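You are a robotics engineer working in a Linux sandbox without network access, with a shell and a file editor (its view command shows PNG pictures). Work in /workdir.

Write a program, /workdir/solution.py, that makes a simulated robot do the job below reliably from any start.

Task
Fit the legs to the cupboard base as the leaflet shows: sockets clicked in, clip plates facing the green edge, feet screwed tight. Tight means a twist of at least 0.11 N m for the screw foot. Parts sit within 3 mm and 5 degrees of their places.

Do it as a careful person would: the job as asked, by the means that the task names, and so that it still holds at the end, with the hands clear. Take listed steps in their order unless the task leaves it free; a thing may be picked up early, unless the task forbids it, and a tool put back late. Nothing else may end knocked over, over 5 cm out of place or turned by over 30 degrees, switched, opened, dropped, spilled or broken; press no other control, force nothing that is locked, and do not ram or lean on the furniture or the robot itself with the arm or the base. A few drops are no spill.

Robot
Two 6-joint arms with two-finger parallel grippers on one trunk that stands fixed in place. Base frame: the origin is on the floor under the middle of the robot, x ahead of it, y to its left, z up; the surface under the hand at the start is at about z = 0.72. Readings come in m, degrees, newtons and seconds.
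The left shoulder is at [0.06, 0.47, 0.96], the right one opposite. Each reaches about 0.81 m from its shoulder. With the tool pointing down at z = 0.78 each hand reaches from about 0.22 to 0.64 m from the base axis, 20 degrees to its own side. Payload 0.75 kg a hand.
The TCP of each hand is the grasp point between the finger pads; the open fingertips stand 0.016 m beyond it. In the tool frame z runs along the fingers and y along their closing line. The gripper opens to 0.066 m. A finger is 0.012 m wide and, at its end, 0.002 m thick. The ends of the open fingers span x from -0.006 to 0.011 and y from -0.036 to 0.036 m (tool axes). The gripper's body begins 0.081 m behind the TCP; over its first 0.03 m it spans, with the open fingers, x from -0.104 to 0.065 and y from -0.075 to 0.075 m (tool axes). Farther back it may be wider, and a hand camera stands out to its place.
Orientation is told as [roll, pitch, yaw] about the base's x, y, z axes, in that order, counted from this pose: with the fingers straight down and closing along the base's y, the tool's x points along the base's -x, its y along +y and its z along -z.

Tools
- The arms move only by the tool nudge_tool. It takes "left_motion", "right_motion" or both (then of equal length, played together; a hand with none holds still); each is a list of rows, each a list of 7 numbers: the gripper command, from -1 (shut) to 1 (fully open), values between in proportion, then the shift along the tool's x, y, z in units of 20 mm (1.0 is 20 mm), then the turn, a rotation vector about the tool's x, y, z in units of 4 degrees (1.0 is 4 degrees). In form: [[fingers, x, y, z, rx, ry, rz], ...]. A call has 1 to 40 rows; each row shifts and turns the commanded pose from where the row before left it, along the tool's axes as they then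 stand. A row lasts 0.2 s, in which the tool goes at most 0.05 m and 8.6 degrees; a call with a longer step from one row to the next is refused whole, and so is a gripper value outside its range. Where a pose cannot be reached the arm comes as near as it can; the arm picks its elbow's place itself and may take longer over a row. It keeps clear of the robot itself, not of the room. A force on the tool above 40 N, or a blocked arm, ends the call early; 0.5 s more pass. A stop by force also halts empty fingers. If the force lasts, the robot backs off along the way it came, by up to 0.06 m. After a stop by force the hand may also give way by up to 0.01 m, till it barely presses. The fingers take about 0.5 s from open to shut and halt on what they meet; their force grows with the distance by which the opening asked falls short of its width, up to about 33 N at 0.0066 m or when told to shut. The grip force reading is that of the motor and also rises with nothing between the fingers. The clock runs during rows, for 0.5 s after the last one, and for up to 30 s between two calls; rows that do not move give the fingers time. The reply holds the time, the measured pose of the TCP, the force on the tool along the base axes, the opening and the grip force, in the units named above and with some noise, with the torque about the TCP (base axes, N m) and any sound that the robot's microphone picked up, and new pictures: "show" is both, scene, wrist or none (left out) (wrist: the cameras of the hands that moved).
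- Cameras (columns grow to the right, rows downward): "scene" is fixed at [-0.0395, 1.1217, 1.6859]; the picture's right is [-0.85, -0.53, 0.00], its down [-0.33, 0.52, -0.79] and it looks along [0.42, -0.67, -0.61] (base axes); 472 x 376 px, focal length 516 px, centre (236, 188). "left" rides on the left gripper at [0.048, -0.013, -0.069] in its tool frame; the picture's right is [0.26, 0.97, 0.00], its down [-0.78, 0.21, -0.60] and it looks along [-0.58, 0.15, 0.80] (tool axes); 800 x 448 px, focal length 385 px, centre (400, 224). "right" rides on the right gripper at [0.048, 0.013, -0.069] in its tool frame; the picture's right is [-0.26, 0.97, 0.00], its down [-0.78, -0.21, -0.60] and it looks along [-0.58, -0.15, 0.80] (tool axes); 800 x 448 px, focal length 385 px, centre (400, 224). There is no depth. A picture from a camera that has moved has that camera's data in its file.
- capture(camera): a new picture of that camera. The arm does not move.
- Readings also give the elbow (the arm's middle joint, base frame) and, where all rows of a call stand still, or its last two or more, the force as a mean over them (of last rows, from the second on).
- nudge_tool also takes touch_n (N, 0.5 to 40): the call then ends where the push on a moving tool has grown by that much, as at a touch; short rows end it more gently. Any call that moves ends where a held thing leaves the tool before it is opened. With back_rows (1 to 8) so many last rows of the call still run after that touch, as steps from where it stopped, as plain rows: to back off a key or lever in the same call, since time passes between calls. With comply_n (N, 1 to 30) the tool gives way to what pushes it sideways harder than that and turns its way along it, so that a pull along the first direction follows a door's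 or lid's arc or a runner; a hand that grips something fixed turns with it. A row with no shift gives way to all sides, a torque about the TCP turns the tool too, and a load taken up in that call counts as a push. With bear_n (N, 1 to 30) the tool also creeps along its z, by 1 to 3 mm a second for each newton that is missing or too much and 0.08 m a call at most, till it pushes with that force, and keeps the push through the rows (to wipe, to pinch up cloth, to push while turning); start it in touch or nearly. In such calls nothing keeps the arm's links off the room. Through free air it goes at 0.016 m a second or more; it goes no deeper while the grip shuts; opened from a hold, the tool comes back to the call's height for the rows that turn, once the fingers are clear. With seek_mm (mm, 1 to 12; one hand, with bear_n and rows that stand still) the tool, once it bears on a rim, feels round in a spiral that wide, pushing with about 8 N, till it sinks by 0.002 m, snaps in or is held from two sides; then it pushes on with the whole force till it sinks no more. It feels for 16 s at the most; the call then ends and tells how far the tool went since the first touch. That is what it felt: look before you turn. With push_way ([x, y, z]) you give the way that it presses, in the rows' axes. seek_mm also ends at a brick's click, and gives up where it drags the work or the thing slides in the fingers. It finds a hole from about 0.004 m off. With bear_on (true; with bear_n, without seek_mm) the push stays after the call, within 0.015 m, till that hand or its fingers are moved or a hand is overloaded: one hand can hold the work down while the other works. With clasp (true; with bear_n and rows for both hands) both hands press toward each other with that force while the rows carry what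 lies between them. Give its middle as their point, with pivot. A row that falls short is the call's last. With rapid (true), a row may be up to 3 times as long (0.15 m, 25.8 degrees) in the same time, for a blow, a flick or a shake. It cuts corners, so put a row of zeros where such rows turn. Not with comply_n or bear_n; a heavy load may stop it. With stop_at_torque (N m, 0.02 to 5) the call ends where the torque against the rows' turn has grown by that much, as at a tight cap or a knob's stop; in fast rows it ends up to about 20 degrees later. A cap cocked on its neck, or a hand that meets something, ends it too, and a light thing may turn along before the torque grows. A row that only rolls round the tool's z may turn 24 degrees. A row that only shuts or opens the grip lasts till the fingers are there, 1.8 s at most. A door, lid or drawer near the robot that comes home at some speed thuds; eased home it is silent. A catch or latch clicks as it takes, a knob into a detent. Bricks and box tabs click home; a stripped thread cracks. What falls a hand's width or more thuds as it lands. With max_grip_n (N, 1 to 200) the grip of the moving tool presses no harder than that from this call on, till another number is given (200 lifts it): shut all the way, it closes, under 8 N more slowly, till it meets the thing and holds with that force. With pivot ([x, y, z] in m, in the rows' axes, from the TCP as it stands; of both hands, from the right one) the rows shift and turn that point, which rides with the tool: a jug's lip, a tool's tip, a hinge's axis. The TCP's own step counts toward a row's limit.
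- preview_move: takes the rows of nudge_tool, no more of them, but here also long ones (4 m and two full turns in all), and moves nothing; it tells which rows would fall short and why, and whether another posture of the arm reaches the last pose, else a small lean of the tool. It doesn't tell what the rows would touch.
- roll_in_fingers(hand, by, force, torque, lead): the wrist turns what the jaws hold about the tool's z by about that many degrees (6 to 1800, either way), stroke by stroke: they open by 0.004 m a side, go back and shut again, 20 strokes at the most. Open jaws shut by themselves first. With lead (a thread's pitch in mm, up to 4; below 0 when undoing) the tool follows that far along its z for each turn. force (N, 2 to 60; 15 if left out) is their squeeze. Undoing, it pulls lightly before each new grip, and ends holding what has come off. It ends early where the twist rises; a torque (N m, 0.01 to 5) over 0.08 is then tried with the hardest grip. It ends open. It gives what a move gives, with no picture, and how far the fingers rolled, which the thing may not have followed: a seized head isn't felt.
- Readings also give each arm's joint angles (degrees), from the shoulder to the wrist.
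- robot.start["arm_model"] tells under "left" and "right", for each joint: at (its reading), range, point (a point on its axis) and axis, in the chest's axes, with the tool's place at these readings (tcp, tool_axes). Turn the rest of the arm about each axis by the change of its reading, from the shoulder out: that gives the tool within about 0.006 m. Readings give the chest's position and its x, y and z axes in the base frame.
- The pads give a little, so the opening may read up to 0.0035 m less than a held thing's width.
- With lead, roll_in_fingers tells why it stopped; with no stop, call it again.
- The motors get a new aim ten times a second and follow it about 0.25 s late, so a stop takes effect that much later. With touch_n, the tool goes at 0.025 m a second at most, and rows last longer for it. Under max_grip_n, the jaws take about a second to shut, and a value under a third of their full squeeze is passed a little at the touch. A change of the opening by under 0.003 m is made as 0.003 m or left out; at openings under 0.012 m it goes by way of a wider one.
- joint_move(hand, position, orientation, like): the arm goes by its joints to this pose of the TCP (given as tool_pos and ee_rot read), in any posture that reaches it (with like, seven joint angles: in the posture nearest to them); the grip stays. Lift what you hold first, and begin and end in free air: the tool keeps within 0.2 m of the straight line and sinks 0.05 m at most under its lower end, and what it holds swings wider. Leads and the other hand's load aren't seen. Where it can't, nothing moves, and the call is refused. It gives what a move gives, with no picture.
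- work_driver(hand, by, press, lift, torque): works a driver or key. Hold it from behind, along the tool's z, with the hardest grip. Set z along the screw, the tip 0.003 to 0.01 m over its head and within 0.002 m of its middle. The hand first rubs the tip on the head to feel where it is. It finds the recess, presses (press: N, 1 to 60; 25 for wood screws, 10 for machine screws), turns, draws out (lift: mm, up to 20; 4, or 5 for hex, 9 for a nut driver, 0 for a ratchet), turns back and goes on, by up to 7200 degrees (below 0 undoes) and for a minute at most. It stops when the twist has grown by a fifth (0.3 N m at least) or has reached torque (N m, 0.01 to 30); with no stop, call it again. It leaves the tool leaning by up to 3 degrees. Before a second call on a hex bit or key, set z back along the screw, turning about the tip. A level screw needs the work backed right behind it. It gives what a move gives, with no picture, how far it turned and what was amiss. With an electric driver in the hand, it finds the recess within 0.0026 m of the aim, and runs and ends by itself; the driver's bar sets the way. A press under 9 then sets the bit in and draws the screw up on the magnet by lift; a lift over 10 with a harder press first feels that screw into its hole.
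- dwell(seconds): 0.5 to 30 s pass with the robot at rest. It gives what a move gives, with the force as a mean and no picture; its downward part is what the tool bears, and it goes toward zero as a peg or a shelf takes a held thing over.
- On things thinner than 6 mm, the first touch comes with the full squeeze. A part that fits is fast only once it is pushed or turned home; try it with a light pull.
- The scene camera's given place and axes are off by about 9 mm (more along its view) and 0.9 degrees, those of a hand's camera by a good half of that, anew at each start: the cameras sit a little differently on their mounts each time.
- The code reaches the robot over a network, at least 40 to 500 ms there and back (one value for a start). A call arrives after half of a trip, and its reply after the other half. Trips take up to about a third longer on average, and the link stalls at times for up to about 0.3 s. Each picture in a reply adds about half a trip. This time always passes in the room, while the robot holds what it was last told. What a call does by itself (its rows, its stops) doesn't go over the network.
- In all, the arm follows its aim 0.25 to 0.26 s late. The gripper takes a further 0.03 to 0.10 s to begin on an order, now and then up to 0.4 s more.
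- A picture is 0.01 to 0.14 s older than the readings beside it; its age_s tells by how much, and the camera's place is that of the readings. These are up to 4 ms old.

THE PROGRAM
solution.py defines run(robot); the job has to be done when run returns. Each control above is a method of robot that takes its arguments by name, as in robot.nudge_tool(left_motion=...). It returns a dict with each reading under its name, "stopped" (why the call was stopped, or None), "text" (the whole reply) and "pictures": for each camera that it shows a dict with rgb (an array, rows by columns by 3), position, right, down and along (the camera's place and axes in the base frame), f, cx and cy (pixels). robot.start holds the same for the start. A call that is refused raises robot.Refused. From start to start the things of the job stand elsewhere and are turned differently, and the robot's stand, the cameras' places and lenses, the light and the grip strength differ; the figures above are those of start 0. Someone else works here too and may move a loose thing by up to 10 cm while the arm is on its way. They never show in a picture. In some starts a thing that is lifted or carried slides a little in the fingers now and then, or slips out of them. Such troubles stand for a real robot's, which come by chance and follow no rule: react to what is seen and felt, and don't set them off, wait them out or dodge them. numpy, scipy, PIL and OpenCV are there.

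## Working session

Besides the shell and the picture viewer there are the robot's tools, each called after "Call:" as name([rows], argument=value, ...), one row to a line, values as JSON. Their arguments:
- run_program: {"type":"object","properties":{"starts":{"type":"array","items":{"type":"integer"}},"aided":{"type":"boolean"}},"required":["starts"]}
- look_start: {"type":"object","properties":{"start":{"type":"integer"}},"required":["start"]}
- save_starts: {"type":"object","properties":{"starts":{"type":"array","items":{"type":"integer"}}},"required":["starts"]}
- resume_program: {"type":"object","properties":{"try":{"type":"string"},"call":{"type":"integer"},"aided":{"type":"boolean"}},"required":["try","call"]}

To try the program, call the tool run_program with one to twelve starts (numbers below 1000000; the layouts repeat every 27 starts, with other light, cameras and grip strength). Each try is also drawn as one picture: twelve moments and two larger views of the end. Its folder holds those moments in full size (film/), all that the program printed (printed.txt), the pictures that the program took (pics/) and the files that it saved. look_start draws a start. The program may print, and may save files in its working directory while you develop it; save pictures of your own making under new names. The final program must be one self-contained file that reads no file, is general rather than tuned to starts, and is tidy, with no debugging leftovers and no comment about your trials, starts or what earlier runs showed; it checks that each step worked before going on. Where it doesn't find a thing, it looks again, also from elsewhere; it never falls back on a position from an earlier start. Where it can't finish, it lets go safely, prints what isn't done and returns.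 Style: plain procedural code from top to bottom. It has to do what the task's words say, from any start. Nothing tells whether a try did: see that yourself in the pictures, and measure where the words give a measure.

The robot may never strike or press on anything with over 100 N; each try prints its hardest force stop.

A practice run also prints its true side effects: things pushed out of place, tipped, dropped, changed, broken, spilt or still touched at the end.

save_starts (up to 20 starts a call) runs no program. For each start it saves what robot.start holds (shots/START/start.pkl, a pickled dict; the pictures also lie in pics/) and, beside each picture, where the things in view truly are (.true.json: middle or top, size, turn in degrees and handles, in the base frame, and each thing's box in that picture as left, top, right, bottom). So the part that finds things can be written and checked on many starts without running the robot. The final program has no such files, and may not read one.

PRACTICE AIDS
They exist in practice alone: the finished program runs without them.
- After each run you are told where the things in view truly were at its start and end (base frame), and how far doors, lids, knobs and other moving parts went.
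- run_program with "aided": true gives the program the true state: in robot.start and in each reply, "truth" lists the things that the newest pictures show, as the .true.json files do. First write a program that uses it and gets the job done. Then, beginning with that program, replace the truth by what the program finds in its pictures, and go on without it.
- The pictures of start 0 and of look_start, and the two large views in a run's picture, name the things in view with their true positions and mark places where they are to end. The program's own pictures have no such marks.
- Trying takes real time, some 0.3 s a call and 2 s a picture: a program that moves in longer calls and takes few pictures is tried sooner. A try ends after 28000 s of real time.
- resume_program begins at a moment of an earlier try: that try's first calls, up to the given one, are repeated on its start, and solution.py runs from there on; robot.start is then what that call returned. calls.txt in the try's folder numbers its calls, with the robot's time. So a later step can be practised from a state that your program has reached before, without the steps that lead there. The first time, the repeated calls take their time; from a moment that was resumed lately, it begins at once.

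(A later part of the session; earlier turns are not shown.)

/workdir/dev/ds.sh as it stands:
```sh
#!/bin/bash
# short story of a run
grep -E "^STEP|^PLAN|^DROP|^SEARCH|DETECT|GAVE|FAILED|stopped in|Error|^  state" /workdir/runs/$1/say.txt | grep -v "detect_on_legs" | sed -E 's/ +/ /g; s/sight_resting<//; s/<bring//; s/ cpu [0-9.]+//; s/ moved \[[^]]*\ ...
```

```bash
cd /workdir; cp /tmp/final_v1.py solution.py; dev/ds.sh 028_start131 130 | uniq -c | head -40; awk '/^STEP socket 2/{p=1} p' runs/028_start131/say.txt | head -75 | sed -E 's/ +/ /g; s/; the commanded.*//' | cut -c1-215
```

```text
      1   SEARCH get_bearings None
      1 STEP socket 0 @33
      1   PLAN left cost 4 w40 tilt 15 lean 0 from [110 289 759] relay [-40 50 0]
      1   PLAN right cost -2 w40 tilt 30 lean 0 from [-41 48 776]
      1 STEP socket 1 @70
      1   PLAN left cost 3 w40 tilt 44 lean 1 from [25 205 760]
      1 STEP socket 2 @91
      1   PLAN left cost 2 w40 tilt 40 lean 1 from [110 205 760]
      1 STEP socket 3 @130
      1   PLAN left cost 0 w40 tilt 2 lean 2 from [25 289 760]
      1 STEP tube 0 @145
      1   PLAN right cost 1 w32 tilt 40 lean 0 from [-182 199 761]
      1 STEP tube 1 @160
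      1   PLAN left cost 2 w32 tilt 40 lean 0 from [-39 324 779]
      1 STEP tube 2 @178
      1   PLAN left cost 2 w32 tilt 40 lean 0 from [-123 290 780]
      1 STEP tube 3 @193
      1   PLAN left cost 13 w32 tilt 20 lean 90 from [-238 -2 736]
      1 STEP clip 2 @208
      1   PLAN right cost 1 w41 tilt 0 lean 0 from [-55 -257 749 ]
      1 STEP clip 3 @224
      1   PLAN right cost 8 w41 tilt 11 lean 1 from [-109 -181 749 ] relay [-215 0 0]
      1   PLAN left cost -2 w41 tilt 10 lean 0 from [-214 -0 731]
      1 STEP foot 0 @253
      1   PLAN right cost 0 w50 tilt 29 lean 1 from [110 -204 762]
      1 STEP foot 1 @402
      1   PLAN right cost 5 w50 tilt 1 lean 1 from [25 -204 762] relay [-215 -80 0]
      1   PLAN left cost -1 w50 tilt 40 lean 0 from [-216 -81 742]
      1 STEP foot 2 @560
      1   PLAN right cost 0 w50 tilt 1 lean 1 from [25 -289 762]
      1 STEP foot 3 @639
      1   PLAN right cost 0 w50 tilt 24 lean 1 from [109 -289 762]
      1 STEP clip 2 @721
      1    see take_hold<put_right clip leg 2 FAILED worth 0.17 10/50 lean 0 TRUE [-103 -87 801] tilt 0 yaw -95 err [4 4 -0] dyaw -59
      1 STEP clip 3 @738
STEP socket 2
 state 91
PLAN socket [-96. -88.] cpu 0.5 left cost 2.4 w40 tilt 40 lean 1 from [110.4 205. 760.4] relay None
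#92 restate t272 moved [ 0. -0.1 0. -0.5 -0. 0.6] 
#93 travel<take_hold<bring l t274 n9 [ 72.3 207.2 820.1] q [-36 46 73 41 34 -61] F [ 7 -5 -4] w59.8 
 see sight_resting<take_hold<bring socket leg None ok worth 0.92 178/193 moved [ 0.9 -0.8 0.1 0.3 -0.2 -0.3] lean 0.3 TRUE [110 205 761] tilt 0 yaw -90.0 err [ 1.3 -0.8 -0.5]
#94 take_hold<bring l t276 n4 [ 89.2 205.3 800.3] q [-35 51 67 39 34 -59] F [-6 4 3] w59.8 
#95 take_hold<bring l t279 n6 [111.5 204.6 774. ] q [-33 58 59 38 35 -56] F [-9 5 2] w59.8 
#96 set_fingers<take_hold<bring l t280 n1 [112.8 204.5 773.6] q [-33 58 58 38 35 -56] F [-8 5 2] w38.8 
#97 carry_to<lift<bring l t282 n3 [110.7 204.7 775. ] q [-33 58 58 37 36 -55] F [ 11 -8 -10] w38.8 low [108.8 204.9 740.9] 
#98 ease<lift<bring l t283 n2 [110.7 204.7 775.4] q [-33 58 58 37 36 -55] F [-2 0 -2] w38.8 low [108.8 204.8 741.3] 
#99 carry_to<lift<bring l t285 n3 [113.5 203.6 787.8] q [-33 57 59 37 36 -54] F [ 2 -2 -4] w38.8 low [112.1 203.6 753.7] 
#100 carry_to<lift<bring l t286 n3 [111.9 205.2 802.6] q [-33 55 59 35 38 -52] F [ 7 -6 -4] w38.8 low [110.1 205.4 768.5] 
#101 travel<hover_over<put_on_leg l t292 n22 [-95. -87.3 817.4] q [-57 61 43 -2 36 8] F [0 0 2] w38.8 low [-95.7 -85.8 783.4] 
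 see sight_held<hover_over<put_on_leg socket leg None ok worth 0.80 103/129 moved [ 0.1 0.6 0. -1.8 -0.8 -0.1] lean 1.4 TRUE [-96 -85 804] tilt 2 yaw -149.0 err [ 0.4 -0.4 0.4]
#102 carry_to<put_on_leg<bring l t294 n4 [-95.4 -89. 792.9] q [-57 65 39 -2 38 7] F [-7 12 1] w38.8 low [-96.3 -87.4 759.4] 
#103 carry_to<put_on_leg<bring l t295 n4 [-93.7 -91.9 786.8] q [-57 67 38 -2 37 7] F [-7 11 6] w38.8 low [-94.3 -90.7 753.2] 
#104 press_home<put_on_leg<bring l t297 n4 [-96.8 -87.6 782.2] q [-57 66 40 -2 37 8] F [ 6 -9 14] w38.8 low [-97.6 -86. 748.6] 
#105 press_home<put_on_leg<bring l t298 n2 [-96.9 -87.5 781.8] q [-57 66 39 -2 38 8] F [-6 8 20] w38.8 low [-97.9 -85.6 748.3] 
#106 press_home<put_on_leg<bring l t299 n1 [-96.7 -87.6 780.8] q [-57 67 39 -2 38 8] F [-5 7 21] w38.8 low [-97.8 -85.6 747.3] 
#107 press_home<put_on_leg<bring l t300 n1 [-96.6 -87.7 780.7] q [-57 67 38 -2 38 8] F [-2 1 22] w38.8 low [-97.7 -85.6 747.2] 
#108 press_home<put_on_leg<bring l t302 n1 [-96.7 -87.2 779.8] q [-57 67 38 -2 38 8] F [ 8 -16 20] w39.0 low [-97.8 -85.2 746.3] 
#109 press_home<put_on_leg<bring l t302 n1 [-96.8 -87.1 779.4] q [-57 67 38 -2 38 8] F [ 3 -9 21] w38.8 low [-97.9 -85. 745.9] 
#110 press_home<put_on_leg<bring l t304 n1 [-97. -86.6 778.3] q [-57 67 38 -2 38 8] F [ 6 -12 19] w38.8 low [-98.1 -84.4 744.8] 
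#111 press_home<put_on_leg<bring l t305 n1 [-97.2 -86.4 778. ] q [-57 67 38 -2 38 8] F [-2 1 18] w38.8 low [-98.2 -84.1 744.5] 
#112 press_home<put_on_leg<bring l t306 n1 [-97.2 -86.4 778. ] q [-57 67 38 -2 39 8] F [-1 1 21] w38.8 low [-98.3 -84.2 744.5] 
#113 press_home<put_on_leg<bring l t307 n1 [-97.2 -86.3 778. ] q [-57 67 38 -2 38 8] F [-1 0 19] w38.8 low [-98.3 -84.1 744.5] 
#114 press_home<put_on_leg<bring l t308 n1 [-97.2 -86.3 777.9] q [-57 67 38 -2 38 8] F [-2 0 20] w38.8 low [-98.3 -84.1 744.4] 
#115 press_home<put_on_leg<bring l t309 n1 [-97.2 -86.3 777.9] q [-57 67 38 -2 38 8] F [-1 0 21] w38.8 low [-98.3 -84.1 744.4] 
#116 press_home<put_on_leg<bring l t310 n1 [-97.2 -86.3 777.9] q [-57 67 38 -2 38 8] F [ 3 -5 21] w38.8 low [-98.3 -84.1 744.4] 
#117 ease<draw_back<let_go l t312 n7 [-97.4 -86.3 777.9] q [-57 67 38 -3 39 8] F [-2 1 -3] w38.8 low [-98.6 -84. 744.4] 
#118 set_fingers<draw_back<let_go l t314 n1 [-97.5 -86.5 778.1] q [-57 67 38 -3 39 8] F [-2 2 -1] w59.8 
#119 draw_back<let_go<put_on_leg l t317 n10 [-114.6 -54.7 826.6] q [-57 52 59 -3 33 9] F [ 7 -10 -2] w59.8 
 see sight_resting<let_go<put_on_leg socket leg 2 ok worth 0.52 137/226 moved [-0.1 -0. 3.9 -4.6 -2.9 0.9] lean 3.8 TRUE [-97 -86 770] tilt 5 yaw -149.0 err [-1.4 1.5 0.9]
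#120 restate t318 moved [-0. 0. 0. 0. -0.1 -0.1] 
#121 travel<park<travel l t324 n26 [-281.8 508.9 982.8] q [ 0 -29 131 0 78 0] F [ 5 -2 1] w59.8 
#122 travel<take_hold<put_right r t330 n22 [-98.8 -78.9 845.4] q [43 42 65 -4 76 -1] F [-7 -7 0] w59.6 
 see sight_resting<take_hold<put_right socket leg 2 ok worth 0.97 210/217 moved [ 1.7 -1.8 -1.9 -1.3 -0.7 -0.5] lean 5.3 TRUE [-97 -86 770] tilt 5 yaw -149.0 err [ 0.3 -0.3 -1. ]
#123 take_hold<put_right<put_right r t332 n4 [-97.1 -81.3 818.6] q [43 45 66 -6 74 1] F [2 2 2] w59.6 
#124 take_hold<put_right<put_right r t334 n8 [-95.9 -85.1 781.8] q [43 48 68 -6 69 1] F [1 2 2] w59.6 
#125 set_fingers<take_hold<put_right r t336 n1 [-96.1 -85. 781.3] q [43 48 68 -6 69 1] F [1 2 7] w38.2 
#126 press_home<put_right<put_right r t337 n2 [-94.8 -86.8 779.2] q [41 47 69 -1 67 -3] F [ 5 6 17] w38.0 low [-95.6 -87.8 745.9] ['heard: snap']
#127 ease<draw_back<let_go r t339 n3 [-94.9 -86.5 778.8] q [41 47 69 -1 67 -3] F [1 1 0] w38.0 low [-95.8 -87.4 745.5] 
#128 set_fingers<draw_back<let_go r t340 n1 [-94.5 -87. 778.9] q [41 47 69 -1 67 -3] F [ 1 0 -1] w60.0 
#129 draw_back<let_go<put_right r t343 n10 [-93.3 -86.4 840.7] q [41 42 66 -1 75 -3] F [ 1 0 -3] w60.0 
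 see sight_resting<let_go<put_right socket leg 2 ok worth 1.00 208/208 moved [ 0.2 -0.4 -0.6 -0.4 0.4 -0.8] lean 0.8 TRUE [-96 -88 767] tilt 1 yaw -150.0 err [ 0.4 0.3 -0.6]
#130 restate t344 moved [ 0. -0.1 -0.1 0. 0. 0. ] 
DONE socket 2
STEP socket 3
 state 130
PLAN socket [-96. 88.] cpu 0.5 left cost 0.0 w40 tilt 2 lean 2 from [ 25.3 289.9 760.3] relay None
#131 restate t346 moved [ 0. -0. 0. 0.2 0. -0. ] 
#132 travel<park<travel r t351 n18 [-282.5 -428.4 985.1] q [ 0 -29 130 0 79 1] F [5 0 2] w60.0 
#133 travel<take_hold<bring l t356 n20 [ 28. 292.1 833.9] q [-23 50 52 -1 79 3] F [-10 5 0] w59.8 
 see sight_resting<take_hold<bring socket leg None ok worth 0.99 241/243 moved [-0.1 0.2 -0.1 0.6 -1.6 -0.6] lean 0.2 TRUE [ 25 290 761] tilt 0 yaw -90.0 err [ 0.2 0.2 -0.9]
#134 take_hold<bring l t357 n4 [ 23.8 291.5 805.2] q [-24 51 57 0 74 2] F [ 1 -1 2] w59.8 
#135 take_hold<bring l t360 n6 [ 24.3 290.1 773.5] q [-24 53 58 0 69 2] F [-1 0 3] w59.8 
#136 set_fingers<take_hold<bring l t361 n1 [ 24.3 290. 773.3] q [-24 53 58 0 69 2] F [0 1 7] w38.5 
#137 carry_to<lift<bring l t363 n3 [ 26.8 288.9 786.8] q [-24 53 57 0 70 2] F [ 9 -5 -3] w38.5 low [ 27.6 288.6 752.6] 
#138 carry_to<lift<bring l t364 n3 [ 23.5 290.9 804.6] q [-24 50 58 1 72 2] F [ 6 -3 -2] w38.5 low [ 24.1 290.7 770.4] 
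#139 travel<hover_over<put_on_leg l t368 n15 [-96.5 88.7 818.3] q [-48 55 47 1 79 -5] F [-4 4 0] w38.5 low [-95.7 88.2 784.1] 
 see sight_held<hover_over<put_on_leg socket leg None ok worth 0.98 324/331 moved [ 0.4 -0.2 0.2 -0.1 -0.2 0.1] lean 0.3 TRUE [-96 88 806] tilt 0 yaw -107.0 err [ 0.7 -0. -0.7]
#140 carry_to<put_on_leg<bring l t371 n6 [-96.7 88.7 793.6] q [-48 57 48 0 76 -5] F [ 1 -2 3] w38.5 low [-95.8 88. 759.9] 
#141 carry_to<put_on_leg<bring l t372 n4 [-95.6 87.6 784.5] q [-48 57 48 1 75 -5] F [0 0 9] w38.5 low [-94.6 86.9 750.8] 
#142 press_home<put_on_leg<bring l t374 n2 [-97.3 89.5 779.7] q [-48 57 49 0 74 -5] F [ 7 -7 15] w38.4 low [-96.4 88.8 745.9] ['heard: snap']
#143 ease<draw_back<let_go l t375 n3 [-97.4 89.5 779.7] q [-48 57 49 0 74 -5] F [-2 2 -3] w38.3 low [-96.5 88.8 745.9] 
#144 set_fingers<draw_back<let_go l t376 n1 [-97.3 89.5 779.9] q [-48 57 49 0 74 -5] F [-2 1 0] w60.2 
#145 draw_back<let_go<put_on_leg l t380 n12 [-95.6 88. 843. ] q [-48 53 45 1 82 -5] F [ 0 -1 -3] w60.2 
 see sight_resting<let_go<put_on_leg socket leg 3 ok worth 0.98 232/236 moved [ 0.4 -0.5 0.1 -1.2 -0.9 -0.2] lean 1.7 TRUE [-97 89 768] tilt 2 yaw -109.0 err [ 0.8 -0.7 -0.9]
DONE socket 3
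STEP tube 0
 state 145
PLAN tube [ 96.5 -87.8] cpu 0.4 right cost 1.2 w32 tilt 40 lean 0 from [-182.2 199. 761.4] relay None
#146 restate t381 moved [ 0. -0. -0. -0. 0. 0.] 
#147 travel<park<travel l t386 n21 [-281.4 509.9 983.9] q [ 0 -29 131 0 78 0] F [ 5 -1 3] w60.2 
```

```bash
cd /workdir; ls runs/027_start131/pics | grep png | tr '\n' ' ' | cut -c1-900; echo; python - <<'E'
import json,glob
for f in sorted(glob.glob('/workdir/runs/027_start131/pics/*.json'))[38:50]:
    d=json.load(open(f)); print(f[-16:], {k:(v if not isinstance(v,list) else [round(x,3) for x in v]) for k,v in d.items() if k in('position','t','time','age_s')})
E
sed -n '92,140p' runs/027_start131/calls.txt | awk '{printf "%s:%.1f%s ", $1, $2-p, ($4=="joint_move"?"J":""); p=$2}'
```

```text
000_left.png 000_right.png 000_scene.png 002_right.png 004_right.png 005_right.png 007_right.png 008_right.png 010_right.png 011_right.png 013_right.png 016_left.png 017_left.png 019_left.png 020_left.png 022_left.png 023_left.png 025_left.png 026_left.png 028_left.png 030_left.png 031_left.png 033_left.png 034_left.png 036_left.png 037_left.png 041_right.png 042_right.png 044_right.png 045_right.png 047_right.png 048_right.png 050_right.png 054_left.png 064_left.png 070_left.png 074_right.png 081_right.png 095_right.png 098_left.png 106_left.png 117_left.png 119_left.png 127_left.png 146_left.png 150_right.png 171_right.png 174_right.png 194_right.png 198_right.png 218_right.png 221_right.png 241_right.png 244_right.png 264_right.png 268_right.png 288_right.png 291_right.png 312_right.png 315_right.png 335_right.png 338_right.png 359_right.png 362_right.png 383_right.png 387_right.png 4

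s/095_right.json {'position': [0.545, -0.175, 0.877], 'age_s': 0.025}
cs/098_left.json {'position': [0.469, 0.081, 0.841], 'age_s': 0.018}
cs/106_left.json {'position': [0.557, 0.084, 0.839], 'age_s': 0.023}
cs/117_left.json {'position': [0.523, 0.103, 0.845], 'age_s': 0.022}
cs/119_left.json {'position': [0.53, 0.157, 0.848], 'age_s': 0.029}
cs/127_left.json {'position': [0.392, -0.061, 0.845], 'age_s': 0.044}
cs/146_left.json {'position': [0.373, -0.026, 0.851], 'age_s': 0.03}
s/150_right.json {'position': [0.409, -0.15, 0.923], 'age_s': 0.023}
s/171_right.json {'position': [0.412, -0.154, 0.926], 'age_s': 0.016}
s/174_right.json {'position': [0.422, -0.146, 0.925], 'age_s': 0.016}
s/194_right.json {'position': [0.423, -0.144, 0.931], 'age_s': 0.02}
s/198_right.json {'position': [0.402, -0.162, 0.915], 'age_s': 0.036}
92:285.4 93:2.1 94:1.8 95:1.5 96:1.4 97:1.3 98:5.4 99:2.2 100:1.9 101:1.7 102:1.3 103:1.3 104:1.3 105:1.1 106:1.1 107:1.1 108:1.1 109:1.2 110:1.2 111:1.1 112:1.0 113:1.1 114:2.7 115:1.3 116:2.9 117:1.8J 118:6.1 119:5.4 120:1.9 121:2.7 122:1.8 123:1.3 124:1.1 125:1.0 126:1.1 127:1.2 128:1.1 129:1.1 130:1.1 131:1.1 132:1.1 133:1.3 134:1.8 135:1.3 136:1.3 137:2.1 138:2.9 139:1.4J 140:1.6J 
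```

View /workdir/runs/027_start121/film.png

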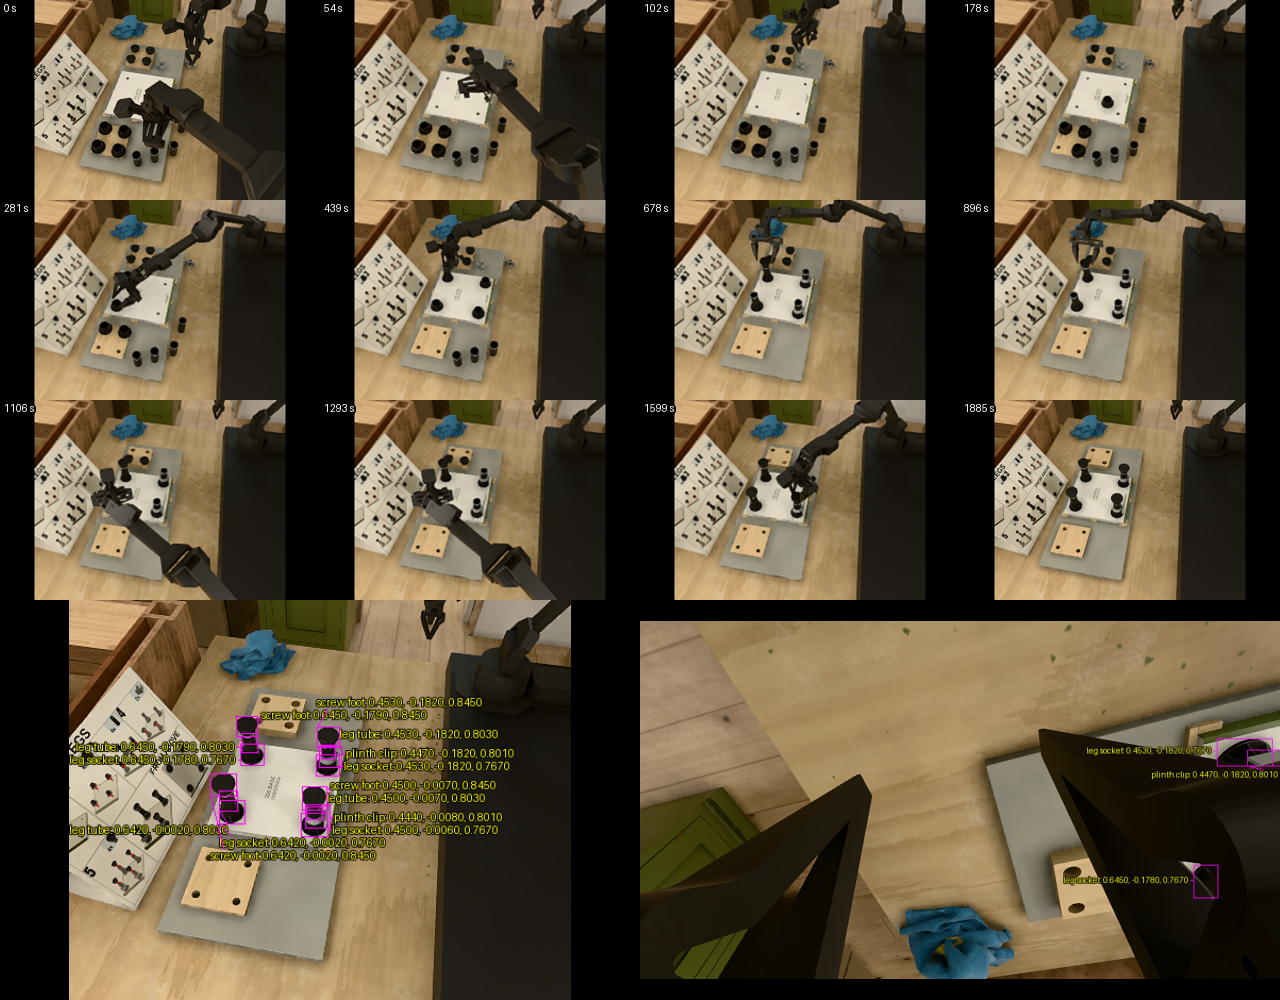

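```bash
cd /workdir; ls src; md5sum solution.py /tmp/final_v1.py; wc -l src/*.py; cat src/d_move.py
```

```text
a_math.py
b_shapes.py
c_see.py
d_move.py
e_calib.py
f_parts.py
g_plan.py
h_work.py
i_screw.py
j_run.py
4ced6fe2b8d5a4017f7922d17d6b7966  solution.py
4ced6fe2b8d5a4017f7922d17d6b7966  /tmp/final_v1.py
  149 src/a_math.py
  141 src/b_shapes.py
  164 src/c_see.py
  190 src/d_move.py
  208 src/e_calib.py
  397 src/f_parts.py
  256 src/g_plan.py
  248 src/h_work.py
   87 src/i_screw.py
   74 src/j_run.py
 1914 total

# ---------------------------------------------------------------- moving the arms

FULL_OPENING = 0.066
JOINT_LOW = np.array([-165, -92, 23, -165, 9, -168]) * DEG
JOINT_HIGH = np.array([165, 68.5, 165, 165, 120, 168]) * DEG
AIM_LOW = np.array([-174, -103, 16, -174, 4, -174]) * DEG
AIM_HIGH = np.array([174, 69.6, 175, 174, 125, 174]) * DEG
STIFFNESS = np.array([80.0, 195.0, 240.0, 20.0, 70.0, 20.0])
SHOULDER_DOWN = np.array([0, 1.0, 0, 0, 0, 0])
LONGEST_REACH = 0.6035
TRAVEL_Z = 0.91
BACK_OFF = 0.06
STILL_ROWS = 4
PARKED = backward(shift(0.2, 0, 0.03) @ FINGERS_DOWN)
PAD = np.array([0.003, 0, 0.007])


def within_limits(q):
    return bool(((q > JOINT_LOW) & (q < JOINT_HIGH)).all())


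def new_arm(start, hand):
    q = read_joints(start, hand)
    return {"hand": hand, "q": q, "aim": q.copy(), "grip": 1.0, "opening": FULL_OPENING,
            "play": np.zeros((6, 2)), "play_doubt": np.tile(np.diag([0.3, 0.15]) ** 2, (6, 1, 1)),
            "mount": inverse(shift(*SHOULDERS[hand]) @ forward(q)) @ picture_pose(start["pictures"][hand]),
            "model": np.r_[np.zeros(6), SHOULDERS[hand], np.zeros(9)], "sightings": [], "part": None, "parked": False}


def tool_of(arm):
    return true_tool(arm["model"], arm["q"])


def resting_error(arm, q, way):
    """How far friction and weight leave each joint from its aim, after moving it in the given directions."""
    load = weight_on(q)
    sag = np.array([0, 0.185, 0.1, 0, 0.2, 0]) * load
    friction = np.array([0.15, 0.46 + 0.09 * abs(load[1]), 0.4, 0.17, 0.2, 0.17])
    return (sag + arm["play"][:, 0] - way * (friction + arm["play"][:, 1])) * DEG


def learn_play(arm, way, missed):
    """Update the middle and the half width of each joint's play from how far a gentle move has missed."""
    for joint in np.flatnonzero(np.abs(way) > 0.9):
        effect = np.array([1, -np.sign(way[joint])])
        doubt = arm["play_doubt"][joint] + np.diag([0.12, 0.04]) ** 2
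        gain = doubt @ effect / (effect @ doubt @ effect + 0.18 ** 2)
        arm["play"][joint] = np.clip(arm["play"][joint] + gain * np.clip(missed[joint] / DEG, -1.2, 1.2), -1.5, 1.5)
        arm["play_doubt"][joint] = doubt - np.outer(gain, effect @ doubt)


def note_reply(job, reply):
    job["reply"] = reply
    for hand in HANDS:
        arm = job[hand]
        arm["q"], arm["opening"] = read_joints(reply, hand), reply[hand + "_grip_width"]
        if arm["part"]:
            arm["part"]["pose"] = tool_of(arm) @ arm["held"]
            arm["part"]["fast"] |= arm["part"]["kind"] == "socket" and "snap" in reply["text"]


def row_steps(q_from, q_to, stride):
    """Joint angles on the straight way between two postures, a row apart."""
    marks = [forward(q_from + (q_to - q_from) * share) for share in np.linspace(0, 1, 5)]
    steps = np.array([to_step(inverse(A) @ B) for A, B in zip(marks, marks[1:])])
    shifts, turns = np.linalg.norm(steps[:, :3], axis=1), np.linalg.norm(steps[:, 3:], axis=1)
    need = max(shifts.max() / stride, turns.max() / (7 * DEG))
    count = max(1, int(np.ceil(4 * need)))
    return [q_from + (q_to - q_from) * (i + 1) / count for i in range(count)]


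def rows_for(aims, grips):
    poses = [forward(q) for q in aims]
    return [[float(grip), *(to_step(inverse(A) @ B) / np.repeat([0.02, 4 * DEG], 3)).tolist()]
            for A, B, grip in zip(poses, poses[1:], grips)]


def send(job, arm, rows, **options):
    arm["parked"] = False
    note_reply(job, job["robot"].nudge_tool(**{arm["hand"] + "_motion": rows}, **options))
    return job["reply"]


def drive(job, arm, goals, stride=0.045, **options):
    """Send the motors through a list of aims; False if they were stopped on the way."""
    aims = [arm["aim"]]
    for goal in goals:
        aims += row_steps(aims[-1], np.clip(goal, AIM_LOW, AIM_HIGH), stride)
    rows = rows_for(aims, [arm["grip"]] * len(aims))
    for first in range(0, len(rows), 40):
        reply = send(job, arm, rows[first:first + 40], **(options if first + 40 >= len(rows) else {}))
        arm["aim"] = aims[min(first + 40, len(rows))]
        if reply["stopped"] or "out of reach" in reply["text"]:
            arm["aim"] = arm["q"].copy()
            return False
    return True


def restate_aim(job, arm):
    """Tell the motors their aim afresh: it creeps while the wrist turns something that is fixed."""
    T, robot = shift(*SHOULDERS[arm["hand"]]) @ forward(arm["aim"]) @ FINGERS_DOWN, job["robot"]
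    angles = Rotation.from_matrix(T[:3, :3]).as_euler("xyz", degrees=True).tolist()
    try:
        note_reply(job, robot.joint_move(hand=arm["hand"], position=T[:3, 3].tolist(), orientation=angles,
                                         like=job["reply"][arm["hand"] + "_joint angles"]))
    except robot.Refused:
        ease(job, arm)


def push_offsets(arm, q, force):
    """How far past its place each joint must aim for the finger pads to push with a force."""
    here, *beside = (moved(true_tool(arm["model"], q + 1e-5 * unit), PAD) for unit in np.eye(7, 6, -1))
    return (beside - here) / 1e-5 @ force / STIFFNESS


def aims_along(arm, path, stride, error, force=None):
    """Aims that take the joints through a list of postures, each past its place by what friction will keep back."""
    aims, before, way = [], arm["q"], np.zeros(6)
    for goal in path:
        for q in row_steps(before, goal, stride):
            way = np.clip((q - before) / (0.08 * DEG), -1, 1)
            error = error + np.abs(way) * (resting_error(arm, q, np.sign(way)) - error)
            aims.append(q - error + (0 if force is None else push_offsets(arm, q, force)))
            before = q
    return aims, way


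def follow(job, arm, path, stride=0.03, learn=False, force=None, **options):
    """Take the joints through a list of postures. A gentle move in free air may be used to learn their play."""
    aims, way = aims_along(arm, path, stride, arm["q"] - arm["aim"], force)
    if not drive(job, arm, aims + aims[-1:] * (STILL_ROWS if "show" in options else 0), **options):
        return False
    if learn:
        learn_play(arm, way, arm["q"] - path[-1])
    return True


def in_reach(arm, tool):
    """The posture for a tool pose, drawn in toward the shoulder where that is too far out."""
    wrist = moved(tool, (0, 0, -WRIST_TO_TCP)) - arm["model"][6:9]
    over = max(0.0, 1 - np.sqrt(LONGEST_REACH ** 2 - wrist[2] ** 2) / length(wrist[:2]))
    return joints_for(arm["model"], shift(*(-over * wrist[:2])) @ tool)


def straight(arm, tool, start=None):
    """Postures that take the tool along a straight line."""
    start = tool_of(arm) if start is None else start
    count = 1 + int(length(tool[:3, 3] - start[:3, 3]) / 0.02)
    return [in_reach(arm, between(start, tool, (i + 1) / count)) for i in range(count)]


def backed_off(arm, tool):
    """The tool drawn back along its fingers, and set steeper where the wrist would else come straight."""
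    toward = heading(tool[:3, 2])
    for steeper in np.arange(0, 21, 5) * DEG:
        back = tool @ shift(z=-BACK_OFF)
        back[:3, :3] = (turn_z(toward) @ turn_y(steeper) @ turn_z(-toward) @ tool)[:3, :3]
        q = in_reach(arm, back)
        if within_limits(q) and q[4] > 15 * DEG:
            break
    return back


def grip_for(opening):
    return float(np.clip(2 * opening / FULL_OPENING - 1, -1, 1))


def set_fingers(job, arm, opening, **options):
    arm["grip"] = grip_for(opening)
    return drive(job, arm, [arm["aim"]], **options)


def miss_of(arm, tool, point=PAD):
    return moved(tool_of(arm), point) - moved(tool, point)


def settle(job, arm, tool, point=PAD, within=1.0 * MM, tries=4):
    """In free air, correct the joints till a point that rides with the tool stands at its place."""
    for left in range(tries, -1, -1):
        miss = miss_of(arm, tool, point)
        if length(miss[:2]) < within and abs(miss[2]) < within + 1.5 * MM:
            return True
        if not left or not follow(job, arm, [in_reach(arm, tool)], stride=0.008, learn=length(miss) < 0.02):
            return False


def ease(job, arm):
    """Take the load off the joints without moving them."""
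    return drive(job, arm, [arm["q"] - resting_error(arm, arm["q"], np.zeros(6))], 0.012)
```

```bash
cd /workdir; cat src/h_work.py
```

```text
# ---------------------------------------------------------------- taking and putting parts

HOVER = 0.03
GAP = 0.004
PECKS = np.vstack([np.zeros((2, 3)), ring(1.6 * MM, 0, 4)[[0, 2, 1, 3]], ring(2.8 * MM, 0, 7)])
PRESSES = {"socket": (10, 14, 18, 21, 24, 24, 27, 27, 30, 30, 33, 33, 36),
           "tube": (3, 6, 9, 12, 15), "clip": (3, 6, 9, 12, 15), "foot": (3, 5)}


def fresh_view(job, arm):
    return sight(job, arm, view_from(job, arm))


def look_again(job, arm, part):
    """Correct a part's pose from two sides; False if the pictures don't show it."""
    views = [sight(job, arm, view) for turn in (-30, 30) for view in look(job, arm, middle(part), 0.24, turn, 10)]
    return sight_resting(job, views, part)


def find_again(job, arm, part):
    """Look for a part that the last picture didn't show at its place: from two more sides, then all about."""
    carries = part["leg"] is not None and any(SEATS[other["kind"]][2] == part["kind"]
                                              for other in job["parts"] if other["leg"] == part["leg"])
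    if not look_again(job, arm, part) and not carries and not (part["fast"] and part["kind"] == "socket"):
        forget(job, part)
        search(job, middle(part))
        if part["leg"] is not None and on_leg(job, part["kind"], part["leg"]):
            on_leg(job, part["kind"], part["leg"]).update(fast=part["fast"], failed=part["failed"], tries=part["tries"])


def holding(arm):
    return arm["opening"] > 0.014


def take_hold(job, arm, part, grasp):
    """Come up to a part, look at it, and shut the fingers on it. False where it isn't there or isn't gripped."""
    restate_aim(job, arm)
    arm["grip"] = grip_for(grasp["opening"])
    if not travel(job, arm, in_reach(arm, backed_off(arm, part["pose"] @ grasp["tool"])), show="wrist"):
        return False
    if not sight_resting(job, [fresh_view(job, arm)], part):
        find_again(job, arm, part)
        return False
    tool = part["pose"] @ grasp["tool"]
    near = tool @ shift(z=-0.035)
    there = (follow(job, arm, straight(arm, near), stride=0.008, learn=True) and settle(job, arm, near, within=4 * MM)
             and follow(job, arm, straight(arm, tool), stride=0.006) and length(miss_of(arm, tool)) < 0.009)
    if there:
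        settle(job, arm, tool, within=1.5 * MM, tries=2)
        set_fingers(job, arm, 0)
    if not there or not -0.008 < arm["opening"] - grasp["width"] < 0.004:
        draw_back(job, arm, grasp["opening"])
        find_again(job, arm, part)
        return False
    held = inverse(tool_of(arm)) @ part["pose"]
    arm.update(part=part, grasp=grasp, held=shift(y=-moved(held @ grasp["tool"], PAD)[1]) @ held)
    return True


def draw_back(job, arm, opening):
    """Open the fingers, and draw them back to where the camera sees what they held."""
    ease(job, arm)
    arm["part"] = None
    set_fingers(job, arm, opening)
    return follow(job, arm, straight(arm, backed_off(arm, tool_of(arm))), stride=0.012, show="wrist")


def let_go(job, arm, place):
    """Release the held part, and see whether it has come to rest at its place."""
    part = arm["part"]
    clear = draw_back(job, arm, arm["grasp"]["opening"])
    part["pose"] = shift(z=place[2, 3] - part["pose"][2, 3]) @ part["pose"]
    if not clear or not sight_resting(job, [fresh_view(job, arm)], part):
        find_again(job, arm, part)


def sight_held(job, arm):
    """Correct how the part lies in the fingers from the newest picture; it may have slid or swung between them."""
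    view = fresh_view(job, arm)
    pads = tool_of(arm) @ shift(*PAD)
    starts = [shift(z=-slid * MM) @ pads @ turn_y(swung * DEG) @ shift(*-PAD) @ arm["held"]
              for swung in (0, -15, 15) for slid in (0, 4, 8, 12, 16, 20, 25, -4)]
    spread = spread_of((4 * MM, 0.8 * MM, 4 * MM), (2 * DEG, 7 * DEG, 2 * DEG))
    if sight_part(job, [view], arm["part"], starts, spread, pads):
        arm["held"] = inverse(tool_of(arm)) @ arm["part"]["pose"]


def carry_to(job, arm, T, stride, **options):
    """Take the held part straight to a pose."""
    return follow(job, arm, straight(arm, T @ inverse(arm["held"])), stride, **options) and holding(arm)


def lift(job, arm):
    """Raise the held part in short steps, lest it jam in a holder. Where it sticks, ease off and pull harder."""
    part, start, pull = arm["part"], arm["part"]["pose"], 0
    depth = max(0.0, ground_under(middle(part)) - lowest(part["kind"], start))
    risen = 0.0
    while risen < depth + 2 * MM:
        if pull > 12 or not carry_to(job, arm, shift(z=risen + 0.009) @ start, 0.004, force=(0, 0, pull)):
            return False
        before, risen = risen, part["pose"][2, 3] - start[2, 3]
        if risen < before + 2 * MM:
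            ease(job, arm)
            pull += 2
    return carry_to(job, arm, shift(z=depth + 0.02) @ start, 0.008)


def best_tool(job, arm, goal):
    """The cost and the tool's pose for bringing the held part to a goal."""
    tools = spun(arm["part"]["kind"], goal, inverse(arm["held"]))
    return cheapest(arm, terrain(job, arm["part"]), swept_points(arm["grasp"]["opening"]), tools)


def hover_over(job, arm, goal, rise):
    """Carry the held part to above a goal and look at it there. Returns the goal, spun as the hand will have it."""
    for _ in range(3):
        tool = best_tool(job, arm, goal)[1]
        if tool is None:
            return None
        if not travel(job, arm, in_reach(arm, shift(z=rise + HOVER) @ tool), show="wrist") or not holding(arm):
            return None
        spun_goal = tool @ arm["held"]
        sight_held(job, arm)
        if within_limits(joints_for(arm["model"], spun_goal @ inverse(arm["held"]))):
            return spun_goal
    return None


def set_down(job, arm, place, tumbles=False):
    """Put the held part down at a place. One that is to tumble over from there is looked for afresh."""
    part, place = arm["part"], hover_over(job, arm, place, 0)
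    if place is None or not carry_to(job, arm, shift(z=GAP) @ place, 0.008):
        return False
    settle(job, arm, shift(z=GAP) @ place @ inverse(arm["held"]), within=2 * MM, tries=2)
    carry_to(job, arm, shift(z=-2 * MM) @ place, 0.003)
    part["waiting"] = True
    if tumbles:
        draw_back(job, arm, arm["grasp"]["opening"])
        forget(job, part)
        search(job, middle(part))
    else:
        let_go(job, arm, place)
    return True


def set_aside(job, arm):
    """Put the held part down on a free place: upright if that can be done, else as it hangs in the fingers."""
    kind = arm["part"]["kind"]
    spots = relay_poses(job, kind)
    places = sorted(spots, key=lambda T: best_tool(job, arm, T)[0])[:2]
    for spot, tilt in product(spots, (20 * DEG, 0, 45 * DEG)):
        T = aimed(heading(spot[:3, 3] - arm["model"][6:9]), tilt) @ arm["held"]
        across = moved(spot, MIDDLES[kind]) - moved(T, MIDDLES[kind])
        places.append(shift(*across[:2], lowest(kind, spot) - lowest(kind, T)) @ T)
    return any(holding(arm) and set_down(job, arm, place) for place in places)


def press_home(job, arm, seat):
    """Press the held part down ever harder, steering the fingers to stay over its seat: a socket till it clicks.
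    A shoulder near its stop can bear only so much, and less still if the hand is steered outward."""
    part, tool, aside = arm["part"], seat @ inverse(arm["held"]), np.zeros(2)
    outward = turn_z(arm["q"][0] + arm["model"][0])[:2, 0]
    for force in PRESSES[part["kind"]]:
        miss = miss_of(arm, tool)
        if part["fast"] if part["kind"] == "socket" else miss[2] < 2 * MM:
            break
        aside = np.clip(aside - 1.2 * miss[:2], -0.008, 0.008)
        if arm["q"][1] > 64 * DEG:
            aside -= outward * max(0, aside @ outward - 1 * MM)
        q = in_reach(arm, shift(*aside, miss[2] - 1 * MM) @ tool)
        per_newton = push_offsets(arm, q, (0, 0, -1))
        borne = (AIM_HIGH - q + resting_error(arm, q, -SHOULDER_DOWN))[1] / per_newton[1]
        drive(job, arm, [q - resting_error(arm, q, SHOULDER_DOWN) + per_newton * min(force, borne)], 0.012)


def put_on_leg(job, arm, leg):
    """Lower the held part into its seat. Where it lands on the rim, lift it, look, and try a little to one side."""
    part, kind = arm["part"], arm["part"]["kind"]
    mouth, seat = way_in(job, kind, leg)
    spun_seat = hover_over(job, arm, seat, SEATS[kind][1])
    if spun_seat is None:
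        return False
    mouth[:3, :3] = seat[:3, :3] = spun_seat[:3, :3]
    for aside in PECKS:
        over = shift(*aside) @ mouth
        if not carry_to(job, arm, shift(z=GAP) @ over, 0.006, learn=True):
            return False
        settle(job, arm, shift(z=GAP) @ over @ inverse(arm["held"]), arm["held"][:3, 3], within=0.7 * MM)
        carry_to(job, arm, shift(z=-0.012 if kind == "socket" else -0.009) @ over, 0.004)
        if holding(arm) and part["pose"][2, 3] < mouth[2, 3] - (2.5 if kind == "socket" else 4) * MM:
            break
        if not carry_to(job, arm, shift(z=0.012) @ over, 0.008, show="wrist"):
            return False
        sight_held(job, arm)
    else:
        return False
    if kind != "socket":
        carry_to(job, arm, seat, 0.006)
    press_home(job, arm, seat)
    part.update(leg=leg, failed=[])
    let_go(job, arm, seat)
    return True


def bring(job, kind, leg):
    """Take a loose part to its leg, or to a place from which it can be taken there. False if there is none to take."""
    plan = plan_move(job, kind, way_in(job, kind, leg)[1])
    if plan is None:
        search(job)
        return False
    arm, part, relay = job[plan["key"][0]], plan["part"], plan["relay"]
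    if take_hold(job, arm, part, plan["grasp"]):
        start = part["pose"]
        if not lift(job, arm):
            let_go(job, arm, start)
        elif put_on_leg(job, arm, leg) if relay is None else set_down(job, arm, relay, plan["drop"] > 0):
            return True
        elif not set_aside(job, arm):
            arm["part"] = None
            forget(job, part)
            search(job, middle(part))
    part["failed"].append(plan["key"])
    return True


def put_right(job, part):
    """Grip a part that isn't home on its leg, turn it as it should be, and press it down."""
    kind, seat = part["kind"], way_in(job, part["kind"], part["leg"])[1]
    maps = terrain(job, part)
    taking = options(job, maps, kind, part["pose"], all_keys(kind))
    key = best_link(taking, options(job, maps, kind, seat, taking), part["failed"])[1]
    if key is None:
        return
    part["failed"].append(key)
    arm = job[key[0]]
    if take_hold(job, arm, part, chosen_grasp(part, taking, key)):
        if kind == "clip":
            turned = shift(*part["pose"][:3, 3]) @ turn_z(np.pi)
            for _ in range(3):
                if abs(wrapped(heading(part["pose"][:3, 0]) - np.pi)) > 0.7 * DEG:
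                    carry_to(job, arm, turned, 0.006)
        else:
            seat = seat @ turn_z(heading((inverse(seat) @ part["pose"])[:3, 0]))
        press_home(job, arm, seat)
        let_go(job, arm, seat)
        restate_aim(job, arm)
```

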